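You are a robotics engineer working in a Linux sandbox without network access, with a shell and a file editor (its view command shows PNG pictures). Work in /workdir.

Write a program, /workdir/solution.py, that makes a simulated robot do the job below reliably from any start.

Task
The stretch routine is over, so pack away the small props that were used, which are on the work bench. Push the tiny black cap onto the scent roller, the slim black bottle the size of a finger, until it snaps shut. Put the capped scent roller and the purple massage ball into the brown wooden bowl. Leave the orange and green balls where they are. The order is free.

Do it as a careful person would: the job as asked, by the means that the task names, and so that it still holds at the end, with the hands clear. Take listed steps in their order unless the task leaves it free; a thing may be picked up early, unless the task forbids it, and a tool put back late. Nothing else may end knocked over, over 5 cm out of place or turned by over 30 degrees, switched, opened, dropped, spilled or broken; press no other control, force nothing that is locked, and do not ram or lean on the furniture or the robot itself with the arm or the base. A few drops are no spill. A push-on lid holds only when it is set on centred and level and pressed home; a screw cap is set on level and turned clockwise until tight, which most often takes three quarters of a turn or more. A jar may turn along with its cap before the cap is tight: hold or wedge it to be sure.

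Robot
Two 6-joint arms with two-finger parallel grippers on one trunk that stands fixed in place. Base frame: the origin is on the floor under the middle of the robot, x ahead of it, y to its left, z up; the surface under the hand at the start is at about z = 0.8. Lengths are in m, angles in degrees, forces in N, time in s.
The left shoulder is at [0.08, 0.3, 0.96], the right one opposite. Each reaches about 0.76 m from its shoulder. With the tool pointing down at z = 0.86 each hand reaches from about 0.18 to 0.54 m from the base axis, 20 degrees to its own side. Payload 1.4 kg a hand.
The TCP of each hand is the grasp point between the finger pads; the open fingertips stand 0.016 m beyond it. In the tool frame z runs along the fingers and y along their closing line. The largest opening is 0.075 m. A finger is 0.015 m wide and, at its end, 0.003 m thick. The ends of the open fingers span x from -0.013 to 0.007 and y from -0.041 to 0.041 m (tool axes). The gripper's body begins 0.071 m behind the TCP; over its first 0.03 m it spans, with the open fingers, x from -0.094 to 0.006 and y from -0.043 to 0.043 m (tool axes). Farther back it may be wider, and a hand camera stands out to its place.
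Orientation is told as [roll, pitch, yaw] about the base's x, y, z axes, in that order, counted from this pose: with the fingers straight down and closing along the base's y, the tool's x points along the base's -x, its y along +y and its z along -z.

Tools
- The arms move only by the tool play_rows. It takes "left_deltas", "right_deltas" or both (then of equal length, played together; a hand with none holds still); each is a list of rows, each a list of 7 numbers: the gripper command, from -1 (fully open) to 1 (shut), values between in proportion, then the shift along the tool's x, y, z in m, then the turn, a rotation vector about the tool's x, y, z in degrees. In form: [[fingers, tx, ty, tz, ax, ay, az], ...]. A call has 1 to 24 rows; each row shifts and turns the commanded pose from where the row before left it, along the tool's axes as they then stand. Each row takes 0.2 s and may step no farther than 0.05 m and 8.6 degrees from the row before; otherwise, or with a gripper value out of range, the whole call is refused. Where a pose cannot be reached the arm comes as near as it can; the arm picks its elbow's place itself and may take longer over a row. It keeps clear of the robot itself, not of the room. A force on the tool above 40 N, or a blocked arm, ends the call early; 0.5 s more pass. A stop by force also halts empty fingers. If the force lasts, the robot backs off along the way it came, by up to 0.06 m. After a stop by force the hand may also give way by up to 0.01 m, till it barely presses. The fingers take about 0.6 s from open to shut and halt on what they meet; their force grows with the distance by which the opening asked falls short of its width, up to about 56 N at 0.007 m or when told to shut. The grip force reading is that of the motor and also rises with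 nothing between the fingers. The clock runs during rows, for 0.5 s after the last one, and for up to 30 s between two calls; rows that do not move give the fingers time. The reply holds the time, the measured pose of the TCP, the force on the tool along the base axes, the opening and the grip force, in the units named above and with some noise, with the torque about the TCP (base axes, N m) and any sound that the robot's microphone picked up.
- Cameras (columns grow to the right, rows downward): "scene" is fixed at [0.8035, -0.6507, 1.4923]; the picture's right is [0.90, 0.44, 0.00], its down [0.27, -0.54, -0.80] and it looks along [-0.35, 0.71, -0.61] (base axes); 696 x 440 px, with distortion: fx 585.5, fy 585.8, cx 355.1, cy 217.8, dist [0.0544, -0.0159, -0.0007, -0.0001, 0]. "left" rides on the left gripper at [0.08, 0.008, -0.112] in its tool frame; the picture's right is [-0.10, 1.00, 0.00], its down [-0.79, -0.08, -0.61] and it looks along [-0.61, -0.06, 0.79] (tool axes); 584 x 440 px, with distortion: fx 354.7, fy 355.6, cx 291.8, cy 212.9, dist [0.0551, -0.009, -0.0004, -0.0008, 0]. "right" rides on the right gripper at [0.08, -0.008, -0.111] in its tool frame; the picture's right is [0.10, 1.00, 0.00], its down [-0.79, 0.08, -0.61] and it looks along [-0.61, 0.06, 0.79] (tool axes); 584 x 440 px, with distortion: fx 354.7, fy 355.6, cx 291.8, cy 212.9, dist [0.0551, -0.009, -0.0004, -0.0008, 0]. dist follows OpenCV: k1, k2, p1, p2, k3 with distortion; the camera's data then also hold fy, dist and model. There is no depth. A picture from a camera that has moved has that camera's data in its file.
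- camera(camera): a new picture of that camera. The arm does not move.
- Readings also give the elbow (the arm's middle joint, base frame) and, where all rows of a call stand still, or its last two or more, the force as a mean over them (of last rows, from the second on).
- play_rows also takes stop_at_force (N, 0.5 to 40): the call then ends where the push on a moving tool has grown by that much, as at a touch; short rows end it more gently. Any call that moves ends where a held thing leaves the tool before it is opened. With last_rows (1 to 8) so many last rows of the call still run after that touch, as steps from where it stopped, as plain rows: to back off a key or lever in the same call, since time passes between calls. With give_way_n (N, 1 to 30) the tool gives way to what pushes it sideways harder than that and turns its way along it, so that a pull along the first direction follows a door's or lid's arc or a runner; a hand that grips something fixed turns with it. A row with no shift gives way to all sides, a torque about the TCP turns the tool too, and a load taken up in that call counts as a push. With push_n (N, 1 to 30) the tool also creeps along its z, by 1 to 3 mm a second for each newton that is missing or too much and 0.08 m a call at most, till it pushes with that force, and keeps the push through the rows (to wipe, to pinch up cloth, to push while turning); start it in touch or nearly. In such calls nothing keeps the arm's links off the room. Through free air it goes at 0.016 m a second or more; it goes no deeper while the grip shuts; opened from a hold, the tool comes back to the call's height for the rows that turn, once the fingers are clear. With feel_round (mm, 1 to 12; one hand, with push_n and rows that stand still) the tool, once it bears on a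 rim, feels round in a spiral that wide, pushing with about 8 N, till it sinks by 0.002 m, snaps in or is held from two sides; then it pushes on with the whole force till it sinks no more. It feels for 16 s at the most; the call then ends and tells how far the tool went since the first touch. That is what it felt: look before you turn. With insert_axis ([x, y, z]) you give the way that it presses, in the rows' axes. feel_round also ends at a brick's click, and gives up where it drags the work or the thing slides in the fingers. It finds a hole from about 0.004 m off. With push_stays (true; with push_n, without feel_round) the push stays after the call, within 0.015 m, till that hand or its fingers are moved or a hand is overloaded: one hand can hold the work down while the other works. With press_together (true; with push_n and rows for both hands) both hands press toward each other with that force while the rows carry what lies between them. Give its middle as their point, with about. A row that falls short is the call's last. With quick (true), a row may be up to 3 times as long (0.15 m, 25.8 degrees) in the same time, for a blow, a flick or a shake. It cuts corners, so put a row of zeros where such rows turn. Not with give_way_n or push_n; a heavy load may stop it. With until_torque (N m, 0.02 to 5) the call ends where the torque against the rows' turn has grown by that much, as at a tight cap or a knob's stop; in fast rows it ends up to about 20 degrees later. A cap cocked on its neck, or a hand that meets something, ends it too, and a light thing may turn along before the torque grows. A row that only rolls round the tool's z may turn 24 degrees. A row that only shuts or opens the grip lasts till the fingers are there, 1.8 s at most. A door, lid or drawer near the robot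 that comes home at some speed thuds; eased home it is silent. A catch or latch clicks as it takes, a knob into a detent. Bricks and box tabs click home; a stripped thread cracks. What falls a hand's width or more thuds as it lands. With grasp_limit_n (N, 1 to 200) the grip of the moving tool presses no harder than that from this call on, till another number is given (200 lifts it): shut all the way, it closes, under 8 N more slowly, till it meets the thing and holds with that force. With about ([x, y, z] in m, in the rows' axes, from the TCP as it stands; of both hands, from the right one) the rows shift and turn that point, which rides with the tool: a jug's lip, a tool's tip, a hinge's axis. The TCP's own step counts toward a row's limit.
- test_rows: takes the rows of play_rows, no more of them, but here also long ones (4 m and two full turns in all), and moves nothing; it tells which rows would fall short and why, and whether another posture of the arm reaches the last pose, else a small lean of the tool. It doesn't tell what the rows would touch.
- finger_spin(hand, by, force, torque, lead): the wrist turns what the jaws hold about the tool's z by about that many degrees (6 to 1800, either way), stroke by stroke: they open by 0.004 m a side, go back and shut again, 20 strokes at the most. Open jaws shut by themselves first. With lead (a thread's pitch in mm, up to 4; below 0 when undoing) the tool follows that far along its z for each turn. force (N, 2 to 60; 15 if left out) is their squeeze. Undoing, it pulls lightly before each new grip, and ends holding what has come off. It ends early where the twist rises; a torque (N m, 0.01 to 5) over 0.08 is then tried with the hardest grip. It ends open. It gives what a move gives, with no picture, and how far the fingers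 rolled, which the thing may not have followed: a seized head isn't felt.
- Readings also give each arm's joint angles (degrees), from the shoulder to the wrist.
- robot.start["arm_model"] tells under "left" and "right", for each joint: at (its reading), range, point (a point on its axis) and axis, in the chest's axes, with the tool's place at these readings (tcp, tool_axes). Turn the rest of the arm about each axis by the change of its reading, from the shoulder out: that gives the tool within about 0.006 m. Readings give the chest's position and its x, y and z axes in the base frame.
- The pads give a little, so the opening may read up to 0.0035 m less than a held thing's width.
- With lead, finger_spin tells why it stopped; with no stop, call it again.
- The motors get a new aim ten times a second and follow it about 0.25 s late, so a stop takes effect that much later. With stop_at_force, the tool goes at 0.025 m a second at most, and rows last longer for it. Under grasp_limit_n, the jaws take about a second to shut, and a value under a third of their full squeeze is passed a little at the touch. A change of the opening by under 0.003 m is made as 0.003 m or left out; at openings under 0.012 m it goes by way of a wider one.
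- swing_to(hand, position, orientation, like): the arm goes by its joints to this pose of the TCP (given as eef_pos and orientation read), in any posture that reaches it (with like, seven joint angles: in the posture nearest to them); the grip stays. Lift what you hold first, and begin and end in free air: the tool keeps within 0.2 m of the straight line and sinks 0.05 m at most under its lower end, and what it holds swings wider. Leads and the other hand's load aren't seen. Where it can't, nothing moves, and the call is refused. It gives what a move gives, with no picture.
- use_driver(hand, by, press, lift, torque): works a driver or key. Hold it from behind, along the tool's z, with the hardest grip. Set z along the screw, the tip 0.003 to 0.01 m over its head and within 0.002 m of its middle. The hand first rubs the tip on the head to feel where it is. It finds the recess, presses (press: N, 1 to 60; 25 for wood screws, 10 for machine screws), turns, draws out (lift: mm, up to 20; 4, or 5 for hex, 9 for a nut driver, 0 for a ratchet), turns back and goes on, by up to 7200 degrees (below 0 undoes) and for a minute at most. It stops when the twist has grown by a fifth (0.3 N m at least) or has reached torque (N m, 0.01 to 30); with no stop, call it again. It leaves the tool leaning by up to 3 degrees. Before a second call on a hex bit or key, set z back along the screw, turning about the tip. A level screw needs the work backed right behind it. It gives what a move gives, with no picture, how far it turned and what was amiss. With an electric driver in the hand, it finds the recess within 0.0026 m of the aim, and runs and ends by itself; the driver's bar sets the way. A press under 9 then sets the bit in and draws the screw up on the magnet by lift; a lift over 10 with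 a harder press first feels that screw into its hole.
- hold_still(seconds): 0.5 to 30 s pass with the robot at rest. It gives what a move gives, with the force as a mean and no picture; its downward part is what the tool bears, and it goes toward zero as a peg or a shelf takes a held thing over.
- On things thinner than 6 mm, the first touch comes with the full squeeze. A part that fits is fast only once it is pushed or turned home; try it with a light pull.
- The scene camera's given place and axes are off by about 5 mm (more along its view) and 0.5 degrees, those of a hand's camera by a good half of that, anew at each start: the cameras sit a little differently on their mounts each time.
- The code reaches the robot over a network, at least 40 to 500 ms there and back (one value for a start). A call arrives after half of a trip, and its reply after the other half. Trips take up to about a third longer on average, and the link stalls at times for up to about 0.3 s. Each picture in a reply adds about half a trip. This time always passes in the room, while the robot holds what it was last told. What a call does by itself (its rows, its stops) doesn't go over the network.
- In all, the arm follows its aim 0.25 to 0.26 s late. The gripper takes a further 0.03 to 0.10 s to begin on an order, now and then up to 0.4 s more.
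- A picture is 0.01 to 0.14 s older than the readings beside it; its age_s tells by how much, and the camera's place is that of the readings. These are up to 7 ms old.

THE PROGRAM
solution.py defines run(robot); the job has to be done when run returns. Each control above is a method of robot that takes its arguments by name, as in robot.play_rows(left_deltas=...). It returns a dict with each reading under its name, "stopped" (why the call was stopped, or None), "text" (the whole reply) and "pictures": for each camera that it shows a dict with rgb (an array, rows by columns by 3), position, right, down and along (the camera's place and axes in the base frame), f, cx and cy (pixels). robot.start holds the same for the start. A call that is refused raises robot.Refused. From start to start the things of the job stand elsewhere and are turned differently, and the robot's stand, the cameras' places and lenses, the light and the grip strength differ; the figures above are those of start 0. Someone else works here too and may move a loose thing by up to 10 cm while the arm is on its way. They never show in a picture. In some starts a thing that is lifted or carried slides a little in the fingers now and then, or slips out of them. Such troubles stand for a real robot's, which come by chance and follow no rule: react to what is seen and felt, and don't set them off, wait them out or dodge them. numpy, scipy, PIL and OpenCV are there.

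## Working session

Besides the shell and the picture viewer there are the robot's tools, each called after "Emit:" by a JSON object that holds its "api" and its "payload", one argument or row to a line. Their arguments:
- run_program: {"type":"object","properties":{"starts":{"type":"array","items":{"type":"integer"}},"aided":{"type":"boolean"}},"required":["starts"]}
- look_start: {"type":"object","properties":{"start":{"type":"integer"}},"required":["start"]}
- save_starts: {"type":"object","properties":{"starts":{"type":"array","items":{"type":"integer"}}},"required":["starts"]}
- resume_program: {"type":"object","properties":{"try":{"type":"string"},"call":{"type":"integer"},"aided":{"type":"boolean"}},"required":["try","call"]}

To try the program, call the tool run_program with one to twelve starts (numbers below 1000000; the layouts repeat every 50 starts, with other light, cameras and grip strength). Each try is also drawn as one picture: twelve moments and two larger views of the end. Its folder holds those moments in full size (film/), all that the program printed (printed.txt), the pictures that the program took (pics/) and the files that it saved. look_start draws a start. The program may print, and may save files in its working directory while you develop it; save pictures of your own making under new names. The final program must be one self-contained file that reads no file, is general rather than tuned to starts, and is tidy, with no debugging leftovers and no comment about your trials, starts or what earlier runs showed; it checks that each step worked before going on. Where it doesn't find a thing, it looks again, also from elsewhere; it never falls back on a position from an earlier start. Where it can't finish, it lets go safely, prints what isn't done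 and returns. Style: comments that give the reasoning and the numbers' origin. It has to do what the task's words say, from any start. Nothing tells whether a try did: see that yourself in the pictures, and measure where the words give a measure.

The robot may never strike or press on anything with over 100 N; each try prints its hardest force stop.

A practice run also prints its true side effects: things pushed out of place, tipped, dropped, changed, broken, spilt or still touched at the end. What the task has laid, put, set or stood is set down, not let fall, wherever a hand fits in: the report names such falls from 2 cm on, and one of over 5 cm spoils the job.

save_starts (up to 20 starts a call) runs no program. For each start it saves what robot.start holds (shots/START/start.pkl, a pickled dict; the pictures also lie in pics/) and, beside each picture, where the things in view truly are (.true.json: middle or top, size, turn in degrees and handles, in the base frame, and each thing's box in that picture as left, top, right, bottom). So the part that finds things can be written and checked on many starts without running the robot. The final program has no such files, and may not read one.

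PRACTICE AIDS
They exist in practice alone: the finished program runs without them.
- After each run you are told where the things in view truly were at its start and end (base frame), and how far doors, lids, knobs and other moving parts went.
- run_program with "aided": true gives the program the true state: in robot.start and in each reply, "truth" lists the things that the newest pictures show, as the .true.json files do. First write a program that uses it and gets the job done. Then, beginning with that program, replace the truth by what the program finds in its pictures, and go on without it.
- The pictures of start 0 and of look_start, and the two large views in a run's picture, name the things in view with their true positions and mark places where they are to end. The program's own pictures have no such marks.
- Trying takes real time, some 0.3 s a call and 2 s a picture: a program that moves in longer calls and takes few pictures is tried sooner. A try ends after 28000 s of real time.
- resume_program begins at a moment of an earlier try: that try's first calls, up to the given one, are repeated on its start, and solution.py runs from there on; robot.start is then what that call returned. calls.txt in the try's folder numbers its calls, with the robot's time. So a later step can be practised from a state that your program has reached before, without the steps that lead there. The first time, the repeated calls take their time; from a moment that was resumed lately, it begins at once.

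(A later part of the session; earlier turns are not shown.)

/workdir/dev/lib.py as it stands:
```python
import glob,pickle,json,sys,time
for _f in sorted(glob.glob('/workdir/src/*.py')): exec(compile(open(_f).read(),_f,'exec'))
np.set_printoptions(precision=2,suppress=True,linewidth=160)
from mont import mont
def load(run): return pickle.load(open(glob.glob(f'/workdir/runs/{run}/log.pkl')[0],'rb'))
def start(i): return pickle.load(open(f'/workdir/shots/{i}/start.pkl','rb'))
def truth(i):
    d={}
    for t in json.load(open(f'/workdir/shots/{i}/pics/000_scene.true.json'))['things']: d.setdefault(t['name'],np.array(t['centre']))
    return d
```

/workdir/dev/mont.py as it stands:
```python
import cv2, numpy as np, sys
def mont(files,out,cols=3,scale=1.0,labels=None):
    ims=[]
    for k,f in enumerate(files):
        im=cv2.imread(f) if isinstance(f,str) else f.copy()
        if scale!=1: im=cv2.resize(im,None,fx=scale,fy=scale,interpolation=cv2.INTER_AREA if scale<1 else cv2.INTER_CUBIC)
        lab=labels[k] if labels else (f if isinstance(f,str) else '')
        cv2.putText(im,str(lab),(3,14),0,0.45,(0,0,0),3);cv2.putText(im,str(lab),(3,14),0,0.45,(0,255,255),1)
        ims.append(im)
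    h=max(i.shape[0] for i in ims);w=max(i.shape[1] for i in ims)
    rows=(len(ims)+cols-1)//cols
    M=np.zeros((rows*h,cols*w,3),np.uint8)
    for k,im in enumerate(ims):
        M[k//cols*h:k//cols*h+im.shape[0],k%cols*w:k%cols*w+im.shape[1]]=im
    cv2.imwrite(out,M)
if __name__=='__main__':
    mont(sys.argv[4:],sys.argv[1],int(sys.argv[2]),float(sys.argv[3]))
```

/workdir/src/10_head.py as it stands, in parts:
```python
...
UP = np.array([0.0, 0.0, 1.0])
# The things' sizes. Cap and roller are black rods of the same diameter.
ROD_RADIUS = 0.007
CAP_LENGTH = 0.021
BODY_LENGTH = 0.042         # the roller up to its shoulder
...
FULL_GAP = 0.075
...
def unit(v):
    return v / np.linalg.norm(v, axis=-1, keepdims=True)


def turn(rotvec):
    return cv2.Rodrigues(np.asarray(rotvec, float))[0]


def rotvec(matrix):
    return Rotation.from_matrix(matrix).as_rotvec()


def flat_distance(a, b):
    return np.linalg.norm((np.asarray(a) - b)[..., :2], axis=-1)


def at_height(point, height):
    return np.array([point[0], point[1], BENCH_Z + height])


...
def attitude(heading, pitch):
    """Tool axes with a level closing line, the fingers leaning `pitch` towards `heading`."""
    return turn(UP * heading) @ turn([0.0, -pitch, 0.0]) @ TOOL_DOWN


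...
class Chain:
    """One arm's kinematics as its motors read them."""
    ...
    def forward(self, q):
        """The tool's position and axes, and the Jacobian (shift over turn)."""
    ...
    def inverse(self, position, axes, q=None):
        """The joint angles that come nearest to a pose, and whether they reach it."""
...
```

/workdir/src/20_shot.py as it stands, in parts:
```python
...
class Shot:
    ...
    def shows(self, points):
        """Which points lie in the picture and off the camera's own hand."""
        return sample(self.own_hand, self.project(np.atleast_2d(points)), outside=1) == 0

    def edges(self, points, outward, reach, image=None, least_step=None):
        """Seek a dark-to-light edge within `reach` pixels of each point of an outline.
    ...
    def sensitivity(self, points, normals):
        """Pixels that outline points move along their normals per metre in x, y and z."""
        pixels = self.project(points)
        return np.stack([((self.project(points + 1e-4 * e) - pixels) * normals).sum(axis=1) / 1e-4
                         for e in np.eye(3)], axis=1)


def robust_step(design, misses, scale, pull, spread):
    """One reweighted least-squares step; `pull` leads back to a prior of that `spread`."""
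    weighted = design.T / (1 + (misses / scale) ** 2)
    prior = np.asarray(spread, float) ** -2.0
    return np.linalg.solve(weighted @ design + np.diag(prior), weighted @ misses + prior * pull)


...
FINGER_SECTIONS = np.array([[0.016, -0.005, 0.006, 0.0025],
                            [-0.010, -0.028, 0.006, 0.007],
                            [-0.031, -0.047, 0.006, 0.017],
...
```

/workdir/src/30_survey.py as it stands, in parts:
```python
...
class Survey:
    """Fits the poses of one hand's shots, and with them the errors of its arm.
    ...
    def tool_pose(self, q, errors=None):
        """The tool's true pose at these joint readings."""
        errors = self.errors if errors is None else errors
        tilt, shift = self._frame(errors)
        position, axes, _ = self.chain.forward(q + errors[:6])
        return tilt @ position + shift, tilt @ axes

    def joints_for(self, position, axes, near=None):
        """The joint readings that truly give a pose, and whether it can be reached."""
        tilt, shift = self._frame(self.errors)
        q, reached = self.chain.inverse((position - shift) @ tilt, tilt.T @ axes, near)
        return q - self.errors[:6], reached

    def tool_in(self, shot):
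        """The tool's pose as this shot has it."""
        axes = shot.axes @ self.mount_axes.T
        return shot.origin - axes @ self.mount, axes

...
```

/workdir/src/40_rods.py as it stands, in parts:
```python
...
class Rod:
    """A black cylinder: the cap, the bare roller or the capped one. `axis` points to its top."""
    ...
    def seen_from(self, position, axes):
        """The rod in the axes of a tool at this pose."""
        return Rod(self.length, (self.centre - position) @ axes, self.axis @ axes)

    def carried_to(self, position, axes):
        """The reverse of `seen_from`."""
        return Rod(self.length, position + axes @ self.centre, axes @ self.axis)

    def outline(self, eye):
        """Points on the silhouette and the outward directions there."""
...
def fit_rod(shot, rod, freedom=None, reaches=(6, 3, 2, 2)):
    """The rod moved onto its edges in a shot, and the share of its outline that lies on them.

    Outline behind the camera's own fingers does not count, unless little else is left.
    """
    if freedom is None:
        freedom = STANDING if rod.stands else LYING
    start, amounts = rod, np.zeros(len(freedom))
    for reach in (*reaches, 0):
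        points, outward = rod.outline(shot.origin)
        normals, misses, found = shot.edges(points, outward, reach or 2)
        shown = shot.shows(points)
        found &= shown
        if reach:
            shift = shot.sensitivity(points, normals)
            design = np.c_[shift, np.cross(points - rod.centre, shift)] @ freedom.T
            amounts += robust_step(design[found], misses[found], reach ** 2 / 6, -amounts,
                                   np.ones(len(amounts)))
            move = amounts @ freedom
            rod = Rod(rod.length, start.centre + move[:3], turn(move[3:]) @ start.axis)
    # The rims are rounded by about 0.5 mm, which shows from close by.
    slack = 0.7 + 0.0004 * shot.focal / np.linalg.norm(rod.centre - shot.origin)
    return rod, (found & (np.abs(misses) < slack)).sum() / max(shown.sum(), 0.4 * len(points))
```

```bash
cd /workdir; sed -i 's/\[-0.010, -0.028, 0.006, 0.007\]/[-0.010, -0.028, 0.006, 0.0074]/' src/20_shot.py; sed -i 's/^ROD_RADIUS = 0.007/ROD_RADIUS = 0.0068/' src/10_head.py
python3 - <<'E'
s=open('src/40_rods.py').read()
i=s.index('    start, amounts = rod')
s=s[:i]+'''    # The last unknown is how many pixels blur takes off a dark shape all round (0.1 to 0.6).
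    start, amounts = rod, np.zeros(len(freedom) + 1)
    for reach in (*reaches, 0):
        points, outward = rod.outline(shot.origin)
        normals, misses, found = shot.edges(points, outward, reach or 2)
        misses += 0.3 + 0.1 * amounts[-1]
        shown = shot.shows(points)
        found &= shown
        if reach:
            shift = shot.sensitivity(points, normals)
            design = np.c_[np.c_[shift, np.cross(points - rod.centre, shift)] @ freedom.T,
                           np.full(len(points), -0.1)]
            amounts += robust_step(design[found], misses[found], reach ** 2 / 6, -amounts,
                                   np.ones(len(amounts)))
            move = amounts[:-1] @ freedom
            rod = Rod(rod.length, start.centre + move[:3], turn(move[3:]) @ start.axis)
    # The rims are rounded by about 0.5 mm, which shows from close by.
    slack = 0.6 + 0.0003 * shot.focal / np.linalg.norm(rod.centre - shot.origin)
    return rod, (found & (np.abs(misses) < slack)).sum() / max(shown.sum(), 0.4 * len(points))


'''
open('src/40_rods.py','w').write(s)
E
cat > src/60_arm.py <<'E'
# ---------------------------------------------------------------- moving an arm

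class Arm:
    """One arm, moved in true coordinates."""

    # Measured on these arms: friction leaves each joint this far short of its command, and
    # a joint gives this many N m for each radian that the command lies beyond it.
    LAG = np.radians([0.12, 0.65, 0.45, 0.3, 0.3, 0.25])
    STIFFNESS = np.array([80.0, 80.0, 80.0, 10.0, 10.0, 10.0])

    def __init__(self, robot, side):
        self.robot, self.side = robot, side
        self.reply = robot.start
        self.chain = Chain(robot.start["arm_model"][side], robot.start["chest position"])
        self.survey = Survey(self.chain, robot.start["pictures"][side])
        self.command = self.chain.home_position, self.chain.home_axes
        self.opening = FULL_GAP
        self.heard = ""
        self.shot = self.survey.add(robot.start["pictures"][side], self.gap)

    @property
    def gap(self):
        return self.reply[f"{self.side}_finger_gap"]

    @property
    def push(self):
        """The upward force on the tool."""
        return self.reply.get(f"{self.side}_mean force",
                              self.reply[f"{self.side}_contact_force"])[2]

    @property
    def joints(self):
        """The joint readings, refined by the position reading, which is rounded less."""
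        q = np.radians(self.reply[f"{self.side}_joint angles"])[Chain.JOINTS]
        position, _, jacobian = self.chain.forward(q)
        shift = jacobian[:3]
        miss = self.reply[f"{self.side}_eef_pos"] - position
        return q + shift.T @ np.linalg.solve(shift @ shift.T + 0.004 * np.eye(3), miss)

    def _play_left(self):
        """What the last picture showed beyond the model: the joints' play, which changes slowly."""
        position, axes = self.survey.tool_in(self.shot)
        modelled, modelled_axes = self.survey.tool_pose(self.survey.joints[-1])
        return position - modelled, axes @ modelled_axes.T

    @property
    def pose(self):
        shift, twist = self._play_left()
        position, axes = self.survey.tool_pose(self.joints)
        return position + shift, twist @ axes

    def look(self):
        picture = self.robot.camera(camera=self.side)["pictures"][self.side]
        self.shot = self.survey.add(picture, self.gap)
        return self.shot

    def play(self, commands, **options):
        """Command these joint angles, a row each. False if the call was cut short."""
        poses = [self.chain.forward(q)[:2] for q in commands]
        grip = float(np.clip(1 - 2 * self.opening / FULL_GAP, -1, 1))
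        rows = []
        position, axes = self.command
        for goal, goal_axes in poses:
            parts = 1 + int(max(np.linalg.norm(goal - position) / 0.048,
                                np.linalg.norm(rotvec(axes.T @ goal_axes)) / np.radians(8.4)))
            for left in range(parts, 0, -1):
                # The robot keeps four decimals of a row; rounding alike keeps us in step.
                row = np.round(np.r_[(goal - position) @ axes,
                                     np.degrees(rotvec(axes.T @ goal_axes))] / left, 4)
                position, axes = position + axes @ row[:3], axes @ turn(np.radians(row[3:]))
                rows.append([grip, *row.tolist()])
        self.command = position, axes
        for first in range(0, len(rows), 24):
            self.reply = self.robot.play_rows(**{f"{self.side}_deltas": rows[first:first + 24]},
                                              **options)
            if self.reply["stopped"]:
                self.command = self.chain.forward(self.joints)[:2]
                return False
        return True

    @property
    def commanded_joints(self):
        return self.chain.inverse(*self.command, self.joints)[0]

    def follow(self, goals, rest=1):
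        """Lead the joints through these readings, each command ahead by the joint's lag."""
        at = command = self.joints
        commands = []
        for q in goals:
            moving = np.abs(q - at) > 0.3 * self.LAG
            command = np.where(moving, q + self.LAG * np.sign(q - at), command)
            at = np.where(moving, q, at)
            commands.append(np.clip(command, self.chain.low, self.chain.high))
        return self.play(commands + commands[-1:] * rest)

    def move(self, *waypoints, speed=0.12):
        """Go in straight lines through (position, axes) waypoints, at `speed` m a second."""
        shift, twist = self._play_left()
        position, axes = self.pose
        goals = [self.joints]
        for goal, goal_axes in waypoints:
            swing = rotvec(axes.T @ goal_axes)
            rows = 1 + int(max(np.linalg.norm(goal - position), 0.25 * np.linalg.norm(swing))
                           / (0.2 * speed))
            for part in np.arange(1, rows + 1) / rows:
                goals.append(self.survey.joints_for(position + (goal - position) * part - shift,
                                                    twist.T @ axes @ turn(swing * part),
                                                    goals[-1])[0])
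            position, axes = goal, goal_axes
        return self.follow(goals[1:])

    def shift(self, by, speed=0.05):
        position, axes = self.pose
        return self.move((position + by, axes), speed=speed)

    def trim(self, point, goal, tolerance):
        """Bring a point of the tool over `goal` by the wrist alone.

        Shoulder and elbow stick and then jump by 2 mm or more, so they stay at rest; the
        wrist creeps in far finer steps, and half a degree of lean does no harm.
        """
        wrist = [3, 4]
        command, last = self.joints, None
        for _ in range(10):
            position, axes = self.pose
            miss = (goal - position - axes @ point)[:2]
            trace('   trim', miss * 1e3, np.degrees(command - self.joints)[wrist])  # DEV
            if np.linalg.norm(miss) < tolerance:
                return True
            q = self.joints
            jacobian = self.chain.forward(q)[2][:, wrist]
            lever = jacobian[:3] + np.cross(jacobian[3:].T, axes @ point).T
            wanted = np.linalg.solve(lever[:2], miss)
            way = np.sign(wanted) * (np.abs(wanted) * np.linalg.norm(lever, axis=0)
                                     > 0.6 * tolerance)
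            fresh = q[wrist] + np.abs(way) * wanted + 0.7 * way * self.LAG[wrist]
            further = command[wrist] + 0.7 * np.abs(way) * wanted
            command[wrist] = fresh if last is None else np.where(way == last, further, fresh)
            last = way
            self.play([command])
        return False

    def set_gap(self, opening, **options):
        self.opening = opening
        return self.play([self.commanded_joints], **options)


E
cat > dev/wrap.py <<'E'
import pickle as _pk, traceback as _tb
np.set_printoptions(precision=2,suppress=True,linewidth=200)
_LOG=[];_F=[None];_ST={}
def trace(*a):
    if _F[0]: print('[%d %.0fs]'%(len(_LOG)-1,_ST.get('clock',0)),*a,file=_F[0]);_F[0].flush()
def true(n):
    l=[t for t in _ST.get('truth') or [] if t['name']==n]
    return l[0] if l else None
def tr(n):
    t=true(n); return (n[-6:],t['centre'],t.get('tilt'),t.get('foot_top_z')) if t else ''
class _Proxy:
    def __init__(s,r):
        s.r=r;s.start=r.start;s.Refused=r.Refused;_LOG.append(dict(name='start',k={},r=r.start));_ST.update(truth=r.start.get('truth'))
    def __getattr__(s,n):
        def f(**k):
            r=getattr(s.r,n)(**k);_LOG.append(dict(name=n,k=k,r=r))
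            _ST['truth']=r.get('truth');_ST['clock']=r.get('clock',_ST.get('clock',0))
            odd=[l for l in r['text'].split('\n') if not l.startswith(('clock','left_','right_','chest','taken','left joints allow','right joints allow'))]
            if odd or r['stopped']: trace('  REPLY',r['stopped'],odd)
            return r
        return f
_run=run
def run(robot):
    _LOG.clear();_ST.clear();_F[0]=open('log.txt','w')
    try: _run(_Proxy(robot))
    except Exception:
        trace(_tb.format_exc()); raise
    finally: _pk.dump(_LOG,open('log.pkl','wb'))
E
cat > dev/e5.py <<'E'
def run(robot):
    A=Arm(robot,'right');L=Arm(robot,'left')
    cap=Rod(CAP_LENGTH,at_height(true('roller cap')['centre'],CAP_LENGTH/2));rol=Rod(BODY_LENGTH,at_height(true('scent roller')['centre'],BODY_LENGTH/2))
    hd=lambda p:np.arctan2(p[1]+.3,p[0]-.06)
    d=flat_distance(rol.centre,A.chain.points[0]);pitch=np.radians(max(10,(d-0.45)/0.0043))
    A.shift(UP*0.05);A.look();A.set_gap(0.04)
    R=attitude(hd(cap.centre),pitch);G=np.array([-0.001,0,0.009])
    for h in (0.09,0.045,0.014):
        A.move((at_height(cap.centre,h)-R@G,R),speed=0.12 if h>.05 else .05);sh=A.look();cap,sc=fit_rod(sh,cap,reaches=(12,6,3,2,2));trace('cap',cap.centre*1e3,sc,(cap.seen_from(*A.pose).centre)*1e3,np.degrees(rotvec(A.pose[1]@R.T)))
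    A.trim(G,cap.centre,0.0005)
    A.set_gap(0.02);sh=A.look();cap,sc=fit_rod(sh,cap);trace('cap',cap.centre*1e3,sc,(cap.seen_from(*A.pose).centre)*1e3)
    A.set_gap(0,grasp_limit_n=40);A.set_gap(0);sh=A.look();cap,sc=fit_rod(sh,cap);held=cap.seen_from(*A.pose);trace('held',A.gap,cap.centre*1e3,sc,held.centre*1e3,tr('roller cap'))
    A.shift(UP*0.065);sh=A.look()
    def chk():
        c=held.carried_to(*A.pose);v=unit(c.centre-A.shot.origin);e=unit(np.cross(v,A.pose[1][:,1]))
        c2,sc=fit_rod(A.shot,c,np.array([np.r_[e*.003,0,0,0],np.r_[A.pose[1][:,1]*.003,0,0,0]]));trace(' inhand',(c2.centre-c.centre)@A.pose[1]*1e3,sc,'est',c.centre*1e3,c.axis*57.3,tr('roller cap'),tr('scent roller'),A.push)
    chk()
    R=attitude(hd(rol.centre),pitch);R=turn(np.cross(R@held.axis,UP))@R
    for h in (0.018,0.003):
        A.move((at_height(rol.centre,0.048+h)-R@held.foot,R),speed=0.08 if h>.01 else .03);sh=A.look();rol,sc=fit_rod(sh,rol,reaches=(10,6,3,2,2));trace('rol',rol.centre*1e3,sc,(held.carried_to(*A.pose).foot-rol.top)*1e3);chk()
    for k in range(2):
        A.trim(held.foot,rol.centre,0.0003);sh=A.look();rol,sc=fit_rod(sh,rol);trace('rol',rol.centre*1e3,sc,(held.carried_to(*A.pose).foot-rol.top)*1e3)
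    for k in range(6):
        p,ax=A.pose;A.move((np.r_[rol.centre[:2],(p+ax@held.foot)[2]-0.002]-ax@held.foot,ax),speed=0.01);A.look();trace('down',(held.carried_to(*A.pose).foot-rol.top)*1e3);chk()
    q=A.joints;p,ax,J=A.chain.forward(q);Jp=J[:3]+np.cross(J[3:].T,ax@held.foot).T
    for F in (3,6,9,12,16,20,24,28,14,0):
        A.play([q-F*Jp[2]/A.STIFFNESS]*3);A.look();trace('F',F,(held.carried_to(*A.pose).foot-rol.top)*1e3);chk()
    A.shift(UP*0.015);A.look();chk()
E
cat > dev/build.sh <<'E'
#!/bin/bash
# build.sh [final | extra.py]
cd /workdir
if [ "$1" = final ]; then cat src/*.py | grep -v '# DEV$' > solution.py; else cat src/*.py $1 dev/wrap.py > solution.py; fi
python3 -c "compile(open('solution.py').read(),'s','exec')"
E
chmod +x dev/build.sh; dev/build.sh dev/e5.py; sed -i 's/^np.set_printoptions/trace=lambda *a:None\ntr=lambda n:""\nnp.set_printoptions/' dev/lib.py
```

```text
(no output)
```

Emit:
{"api": "run_program", "payload": {
  "starts": [12,6],
  "aided": true
}}

```text
start 12: the program ran to its end; ended at 86 s after 82 calls; force stops 0; side effects: oil roller/cap is still touched; picture: runs/007_start12/film.png
truly, at the start (base frame, m): scent roller middle [0.374, -0.12, 0.824], turned 0.0 degrees; massage ball middle [0.424, 0.064, 0.831], turned -80.0 degrees; ball bowl middle [0.374, 0.23, 0.828], turned 0.0 degrees; add key middle [0.581, -0.305, 0.859], slid to -0.0 (shut 0.0, open 0.002); start key middle [0.581, -0.345, 0.859], slid to -0.0 (shut 0.0, open 0.002); hold timer middle [0.575, -0.345, 0.829], turned -90.0 degrees; roller cap middle [0.45, -0.12, 0.81], turned 0.0 degrees; clear key middle [0.581, -0.385, 0.859], slid to -0.0 (shut 0.0, open 0.002); strap ring middle [0.547, -0.445, 0.802], turned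 0.0 degrees; sponge middle [0.675, -0.325, 0.816]; yoga block middle [0.665, 0.485, 0.838], turned -9.0 degrees; stretch strap middle [0.731, -0.499, 0.819], its own corners [[0.568, -0.465, 0.802], [0.761, -0.52, 0.801], [0.761, -0.52, 0.841], [0.568, -0.425, 0.802]], 21% lying open; massage ball middle [0.754, -0.09, 0.831], turned 0.0 degrees; massage ball middle [0.754, 0.03, 0.831], turned 0.0 degrees
truly, at the end (base frame, m): scent roller middle [0.373, -0.12, 0.839], turned 0.0 degrees; massage ball middle [0.424, 0.064, 0.831], turned -80.0 degrees; ball bowl middle [0.374, 0.23, 0.828], turned 0.0 degrees; roller cap middle [0.373, -0.12, 0.867], turned 5.0 degrees; add key middle [0.581, -0.305, 0.859], slid to -0.0 (shut 0.0, open 0.002); hold timer middle [0.575, -0.345, 0.829], turned -90.0 degrees; start key middle [0.581, -0.345, 0.859], slid to -0.0 (shut 0.0, open 0.002); yoga block middle [0.665, 0.485, 0.838], turned -9.0 degrees; clear key middle [0.581, -0.385, 0.859], slid to -0.0 (shut 0.0, open 0.002); sponge middle [0.675, -0.325, 0.816]; strap ring middle [0.547, -0.445, 0.802], turned 0.0 degrees; massage ball middle [0.754, -0.09, 0.831], turned 0.0 degrees; massage ball middle [0.754, 0.03, 0.831], turned 0.0 degrees
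truly, parts that move: add key slides from 0 (shut) to 2 (open) mm: -0 at the start, -0 to -0 on the way, -0 at the end; start key slides from 0 (shut) to 2 (open) mm: -0 at the start, -0 to -0 on the way, -0 at the end; clear key slides from 0 (shut) to 2 (open) mm: -0 at the start, -0 to -0 on the way, -0 at the end

start 6: the program ran to its end; ended at 72 s after 67 calls; force stops 0; side effects: oil roller/cap is still touched; picture: runs/007_start6/film.png
truly, at the start (base frame, m): scent roller middle [0.503, -0.238, 0.824], turned 70.0 degrees; massage ball middle [0.382, -0.058, 0.831], turned -154.0 degrees; ball bowl middle [0.616, 0.183, 0.828], turned -1.0 degrees; add key middle [0.531, -0.355, 0.859], slid to -0.0 (shut 0.0, open 0.002); roller cap middle [0.4, -0.17, 0.81], turned 0.0 degrees; start key middle [0.531, -0.395, 0.859], slid to -0.0 (shut 0.0, open 0.002); hold timer middle [0.525, -0.395, 0.829], turned -90.0 degrees; clear key middle [0.531, -0.435, 0.859], slid to -0.0 (shut 0.0, open 0.002); strap ring middle [0.497, -0.495, 0.802], turned 0.0 degrees; sponge middle [0.625, -0.375, 0.816]; yoga block middle [0.615, 0.435, 0.838], turned -9.0 degrees; mat spray trigger middle [0.71, -0.369, 0.98], turned to -0.0 degrees (shut 0.0, open 20.0); mat spray middle [0.74, -0.365, 0.912], turned 8.0 degrees; stretch strap middle [0.681, -0.549, 0.819], its own corners [[0.518, -0.515, 0.802], [0.711, -0.57, 0.801], [0.711, -0.57, 0.841], [0.518, -0.475, 0.802]], 21% lying open
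truly, at the end (base frame, m): scent roller middle [0.502, -0.238, 0.836], turned 69.0 degrees; massage ball middle [0.382, -0.058, 0.831], turned -154.0 degrees; ball bowl middle [0.616, 0.183, 0.828], turned -1.0 degrees; roller cap middle [0.502, -0.238, 0.865], turned -15.0 degrees; add key middle [0.531, -0.355, 0.859], slid to -0.0 (shut 0.0, open 0.002); hold timer middle [0.525, -0.395, 0.829], turned -90.0 degrees; sponge middle [0.625, -0.375, 0.816]; yoga block middle [0.615, 0.435, 0.838], turned -9.0 degrees; mat spray trigger middle [0.71, -0.369, 0.98], turned to -0.0 degrees (shut 0.0, open 20.0); mat spray middle [0.74, -0.365, 0.912], turned 8.0 degrees; stretch strap middle [0.681, -0.549, 0.819], its own corners [[0.518, -0.515, 0.802], [0.711, -0.57, 0.801], [0.711, -0.57, 0.841], [0.518, -0.475, 0.802]], 21% lying open; massage ball middle [0.88, -0.115, 0.831], turned 0.0 degrees; foam roller middle [0.88, -0.41, 0.965], turned 0.0 degrees
truly, parts that move: add key slides from 0 (shut) to 2 (open) mm: -0 at the start, -0 to -0 on the way, -0 at the end; start key slides from 0 (shut) to 2 (open) mm: -0 at the start, -0 to -0 on the way, -0 at the end; clear key slides from 0 (shut) to 2 (open) mm: -0 at the start, -0 to -0 on the way, -0 at the end; mat spray trigger turns from 0 (shut) to 20 (open) degrees: -0 at the start, -0 to -0 on the way, -0 at the end
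```

```bash
cd /workdir; cat runs/007_start12/log.txt
```

```text
[5 6s] cap [ 448.67 -118.43  810.5 ] 0.8125 [12.94  4.75 87.91] [0.38 0.34 1.33]
[7 9s] cap [ 448.87 -117.73  810.5 ] 0.8958333333333334 [ 5.38  1.77 42.8 ] [-0.    0.1   0.18]
[9 11s] cap [ 448.66 -117.95  810.5 ] 0.8333333333333334 [-0.62  0.95 10.79] [-0.15  0.31  0.01]
[9 11s]    trim [-0.47  0.83] [0. 0.]
[10 13s]    trim [-0.86  0.93] [ 0.19 -0.12]
[11 14s]    trim [0.11 1.21] [ 0.06 -0.1 ]
[12 15s]    trim [-1.79 -1.13] [ 0.15 -0.35]
[13 16s]    trim [-0.75  0.11] [ 0.4  -0.08]
[14 17s]    trim [-0.46 -0.88] [ 0.5  -0.34]
[15 18s]    trim [0.09 0.44] [0.38 0.27]
[17 19s] cap [ 448.44 -118.38  810.5 ] 0.8125 [-2.93  0.02 11.07]
[20 22s] held 0.0129 [ 448.69 -118.46  810.5 ] 0.7291666666666665 [-2.8   0.37 10.8 ] ('er cap', [0.45, -0.12, 0.811], 0, [0.8, 0.821])
[22 25s]  inhand [-0.18  0.09 -0.12] 0.6770833333333333 est [ 448.11 -118.99  874.5 ] [ 0.08 -0.02 57.3 ] ('er cap', [0.45, -0.12, 0.874], 0, [0.864, 0.885]) ('roller', [0.374, -0.12, 0.824], 0, [0.8, 0.848]) -2.6
[24 28s] rol [ 372.2  -119.29  821.  ] 0.8985507246376812 [ 3.06 -4.29 24.14]
[24 28s]  inhand [-0.05  0.09 -0.04] 0.7291666666666665 est [ 375.28 -123.56  876.64] [ 0.1  0.1 57.3] ('er cap', [0.377, -0.124, 0.876], 0, [0.866, 0.887]) ('roller', [0.374, -0.12, 0.824], 0, [0.8, 0.848]) 0.2
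[26 30s] rol [ 372.24 -119.29  821.  ] 0.8787878787878788 [-0.02 -1.13  8.39]
[26 30s]  inhand [0.06 0.26 0.04] 0.36458333333333326 est [ 372.24 -120.42  860.89] [ 0.07  0.03 57.3 ] ('er cap', [0.374, -0.121, 0.861], 0, [0.85, 0.871]) ('roller', [0.374, -0.12, 0.824], 0, [0.8, 0.848]) 1.2
[26 30s]    trim [0.02 1.13] [0. 0.]
[27 32s]    trim [0.05 0.56] [-0.35 -0.27]
[28 33s]    trim [-0.05  0.56] [-0.39 -0.37]
[29 34s]    trim [0.37 0.42] [-0.48 -0.42]
[30 35s]    trim [-1.06 -0.3 ] [-0.   -0.08]
[31 36s]    trim [-0.08  0.3 ] [ 0.2  -0.18]
[32 36s]    trim [-0.48  0.1 ] [ 0.1  -0.05]
[33 38s]    trim [-0.38 -0.09] [ 0.28 -0.11]
[34 38s]    trim [-0.29 -0.45] [ 0.36 -0.1 ]
[35 39s]    trim [-0.21  0.72] [0.29 0.03]
[37 40s] rol [ 372.27 -119.27  821.  ] 0.9104477611940298 [-0.29  0.26  7.94]
[37 40s]    trim [ 0.29 -0.26] [0. 0.]
[38 42s]    trim [-0.06  0.4 ] [-0.02  0.15]
[39 43s]    trim [ 0.37 -0.22] [-0.02 -0.23]
[40 44s]    trim [-0.69  0.43] [0.05 0.34]
[41 45s]    trim [ 0.85 -0.6 ] [ 0.12 -0.13]
[42 46s]    trim [ 0.61 -0.23] [-0.31  0.31]
[43 47s]    trim [ 0.5  -0.34] [-0.36  0.42]
[44 48s]    trim [-0.89  0.91] [-0.41  0.23]
[45 49s]    trim [ 1.07 -0.74] [ 0.11 -0.2 ]
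[46 50s]    trim [-0.86 -0.45] [0.02 0.06]
[48 51s] rol [ 372.19 -119.43  821.  ] 0.9402985074626866 [ 0.79 -0.11  7.59]
[50 53s] down [-1.19 -0.61  4.03]
[50 53s]  inhand [0.16 0.35 0.11] 0.31249999999999994 est [ 371.01 -120.08  856.53] [ 0.05 -0.21 57.3 ] ('er cap', [0.373, -0.121, 0.857], 0, [0.846, 0.867]) ('roller', [0.374, -0.12, 0.824], 1, [0.8, 0.848]) 0.0
[52 55s] down [0.01 0.14 1.48]
[52 55s]  inhand [0.   0.29 0.  ] 0.36458333333333326 est [ 372.18 -119.35  853.98] [-0.13 -0.38 57.3 ] ('er cap', [0.374, -0.12, 0.854], 0, [0.843, 0.865]) ('roller', [0.374, -0.12, 0.824], 0, [0.8, 0.848]) 1.8
[54 57s] down [0.12 0.14 1.33]
[54 57s]  inhand [-0.11  0.42 -0.07] 0.36458333333333326 est [ 372.27 -119.36  853.83] [-0.26 -0.4  57.3 ] ('er cap', [0.374, -0.12, 0.854], 1, [0.843, 0.865]) ('roller', [0.374, -0.12, 0.824], 0, [0.8, 0.848]) 3.3
[56 59s] down [0.01 0.17 1.39]
[56 59s]  inhand [-0.12  0.37 -0.08] 0.36458333333333326 est [ 372.15 -119.33  853.89] [-0.31 -0.41 57.3 ] ('er cap', [0.374, -0.12, 0.854], 1, [0.843, 0.865]) ('roller', [0.374, -0.12, 0.824], 0, [0.8, 0.848]) 1.5
[58 61s] down [0.14 0.51 1.43]
[58 61s]  inhand [0.03 0.2  0.02] 0.36458333333333326 est [ 372.25 -119.01  853.93] [-0.47 -0.51 57.3 ] ('er cap', [0.374, -0.12, 0.854], 1, [0.843, 0.865]) ('roller', [0.374, -0.12, 0.824], 0, [0.8, 0.848]) 1.9
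[60 63s] down [0.1  0.28 1.3 ]
[60 63s]  inhand [-0.12  0.23 -0.08] 0.36458333333333326 est [ 372.18 -119.25  853.8 ] [-0.58 -0.57 57.29] ('er cap', [0.374, -0.12, 0.854], 1, [0.843, 0.865]) ('roller', [0.374, -0.12, 0.824], 0, [0.8, 0.848]) 2.4
[62 65s] F 3 [-0.17  0.03  1.42]
[62 65s]  inhand [-0.04  0.3  -0.03] 0.36458333333333326 est [ 371.92 -119.49  853.92] [-0.55 -0.53 57.29] ('er cap', [0.374, -0.12, 0.854], 1, [0.843, 0.865]) ('roller', [0.374, -0.12, 0.824], 0, [0.8, 0.848]) 2.78
[64 67s] F 6 [0.06 0.05 1.38]
[64 67s]  inhand [-0.04  0.39 -0.03] 0.36458333333333326 est [ 372.13 -119.48  853.88] [-0.63 -0.56 57.29] ('er cap', [0.374, -0.12, 0.854], 1, [0.843, 0.865]) ('roller', [0.374, -0.12, 0.824], 0, [0.8, 0.848]) 5.21
[66 69s] F 9 [0.07 0.15 1.08]
[66 69s]  inhand [-0.14  0.19 -0.09] 0.36458333333333326 est [ 372.16 -119.38  853.58] [-0.58 -0.56 57.29] ('er cap', [0.374, -0.12, 0.854], 1, [0.843, 0.865]) ('roller', [0.374, -0.12, 0.824], 0, [0.8, 0.848]) 7.54
[68 71s] F 12 [0.24 0.25 1.26]
[68 71s]  inhand [0.16 0.2  0.1 ] 0.36458333333333326 est [ 372.31 -119.29  853.76] [-0.62 -0.6  57.29] ('er cap', [0.374, -0.12, 0.854], 1, [0.843, 0.864]) ('roller', [0.374, -0.12, 0.824], 0, [0.8, 0.848]) 10.02
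[70 74s] F 16 [0.09 0.23 1.07]
[70 74s]  inhand [0.01 0.22 0.01] 0.36458333333333326 est [ 372.16 -119.32  853.57] [-0.66 -0.64 57.29] ('er cap', [0.374, -0.12, 0.854], 1, [0.843, 0.864]) ('roller', [0.374, -0.12, 0.824], 0, [0.8, 0.848]) 13.84
[72 76s] F 20 [-0.13  0.19  0.98]
[72 76s]  inhand [-0.12  0.29 -0.08] 0.36458333333333326 est [ 371.95 -119.34  853.48] [-0.61 -0.54 57.29] ('er cap', [0.374, -0.12, 0.854], 1, [0.843, 0.864]) ('roller', [0.374, -0.12, 0.824], 0, [0.8, 0.848]) 17.7
[73 78s]   REPLY None ['heard: snap']
[74 78s] F 24 [-0.14  0.22  0.5 ]
[74 78s]  inhand [0.02 0.2  0.01] 0.31249999999999994 est [ 371.95 -119.3   853.  ] [-0.57 -0.5  57.3 ] ('er cap', [0.374, -0.12, 0.853], 1, [0.842, 0.863]) ('roller', [0.374, -0.12, 0.824], 0, [0.8, 0.848]) 20.74
[76 80s] F 28 [-3.58 -1.09 -3.92]
[76 80s]  inhand [0.18 0.13 0.12] 0.31249999999999994 est [ 368.68 -120.55  848.57] [ 0.38 -0.18 57.3 ] ('er cap', [0.374, -0.12, 0.853], 1, [0.842, 0.863]) ('roller', [0.374, -0.12, 0.824], 0, [0.8, 0.848]) 24.61
[78 82s] F 14 [-0.05  0.4   0.66]
[78 82s]  inhand [0.15 0.28 0.1 ] 0.31249999999999994 est [ 372.07 -119.1   853.16] [-0.38 -0.4  57.3 ] ('er cap', [0.374, -0.12, 0.853], 1, [0.842, 0.863]) ('roller', [0.374, -0.12, 0.824], 0, [0.8, 0.848]) 12.29
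[80 84s] F 0 [-0.3   0.03  0.93]
[80 84s]  inhand [0.1  0.36 0.07] 0.31249999999999994 est [ 371.85 -119.48  853.43] [-0.24 -0.44 57.3 ] ('er cap', [0.374, -0.12, 0.853], 1, [0.842, 0.864]) ('roller', [0.374, -0.12, 0.824], 1, [0.8, 0.848]) -1.64
[82 86s]  inhand [-0.07  0.53 -0.05] 0.36458333333333326 est [ 371.19 -119.7   867.67] [ 0.18 -0.21 57.3 ] ('er cap', [0.373, -0.12, 0.867], 0, [0.857, 0.878]) ('roller', [0.373, -0.12, 0.839], 0, [0.814, 0.863]) -2.2
```

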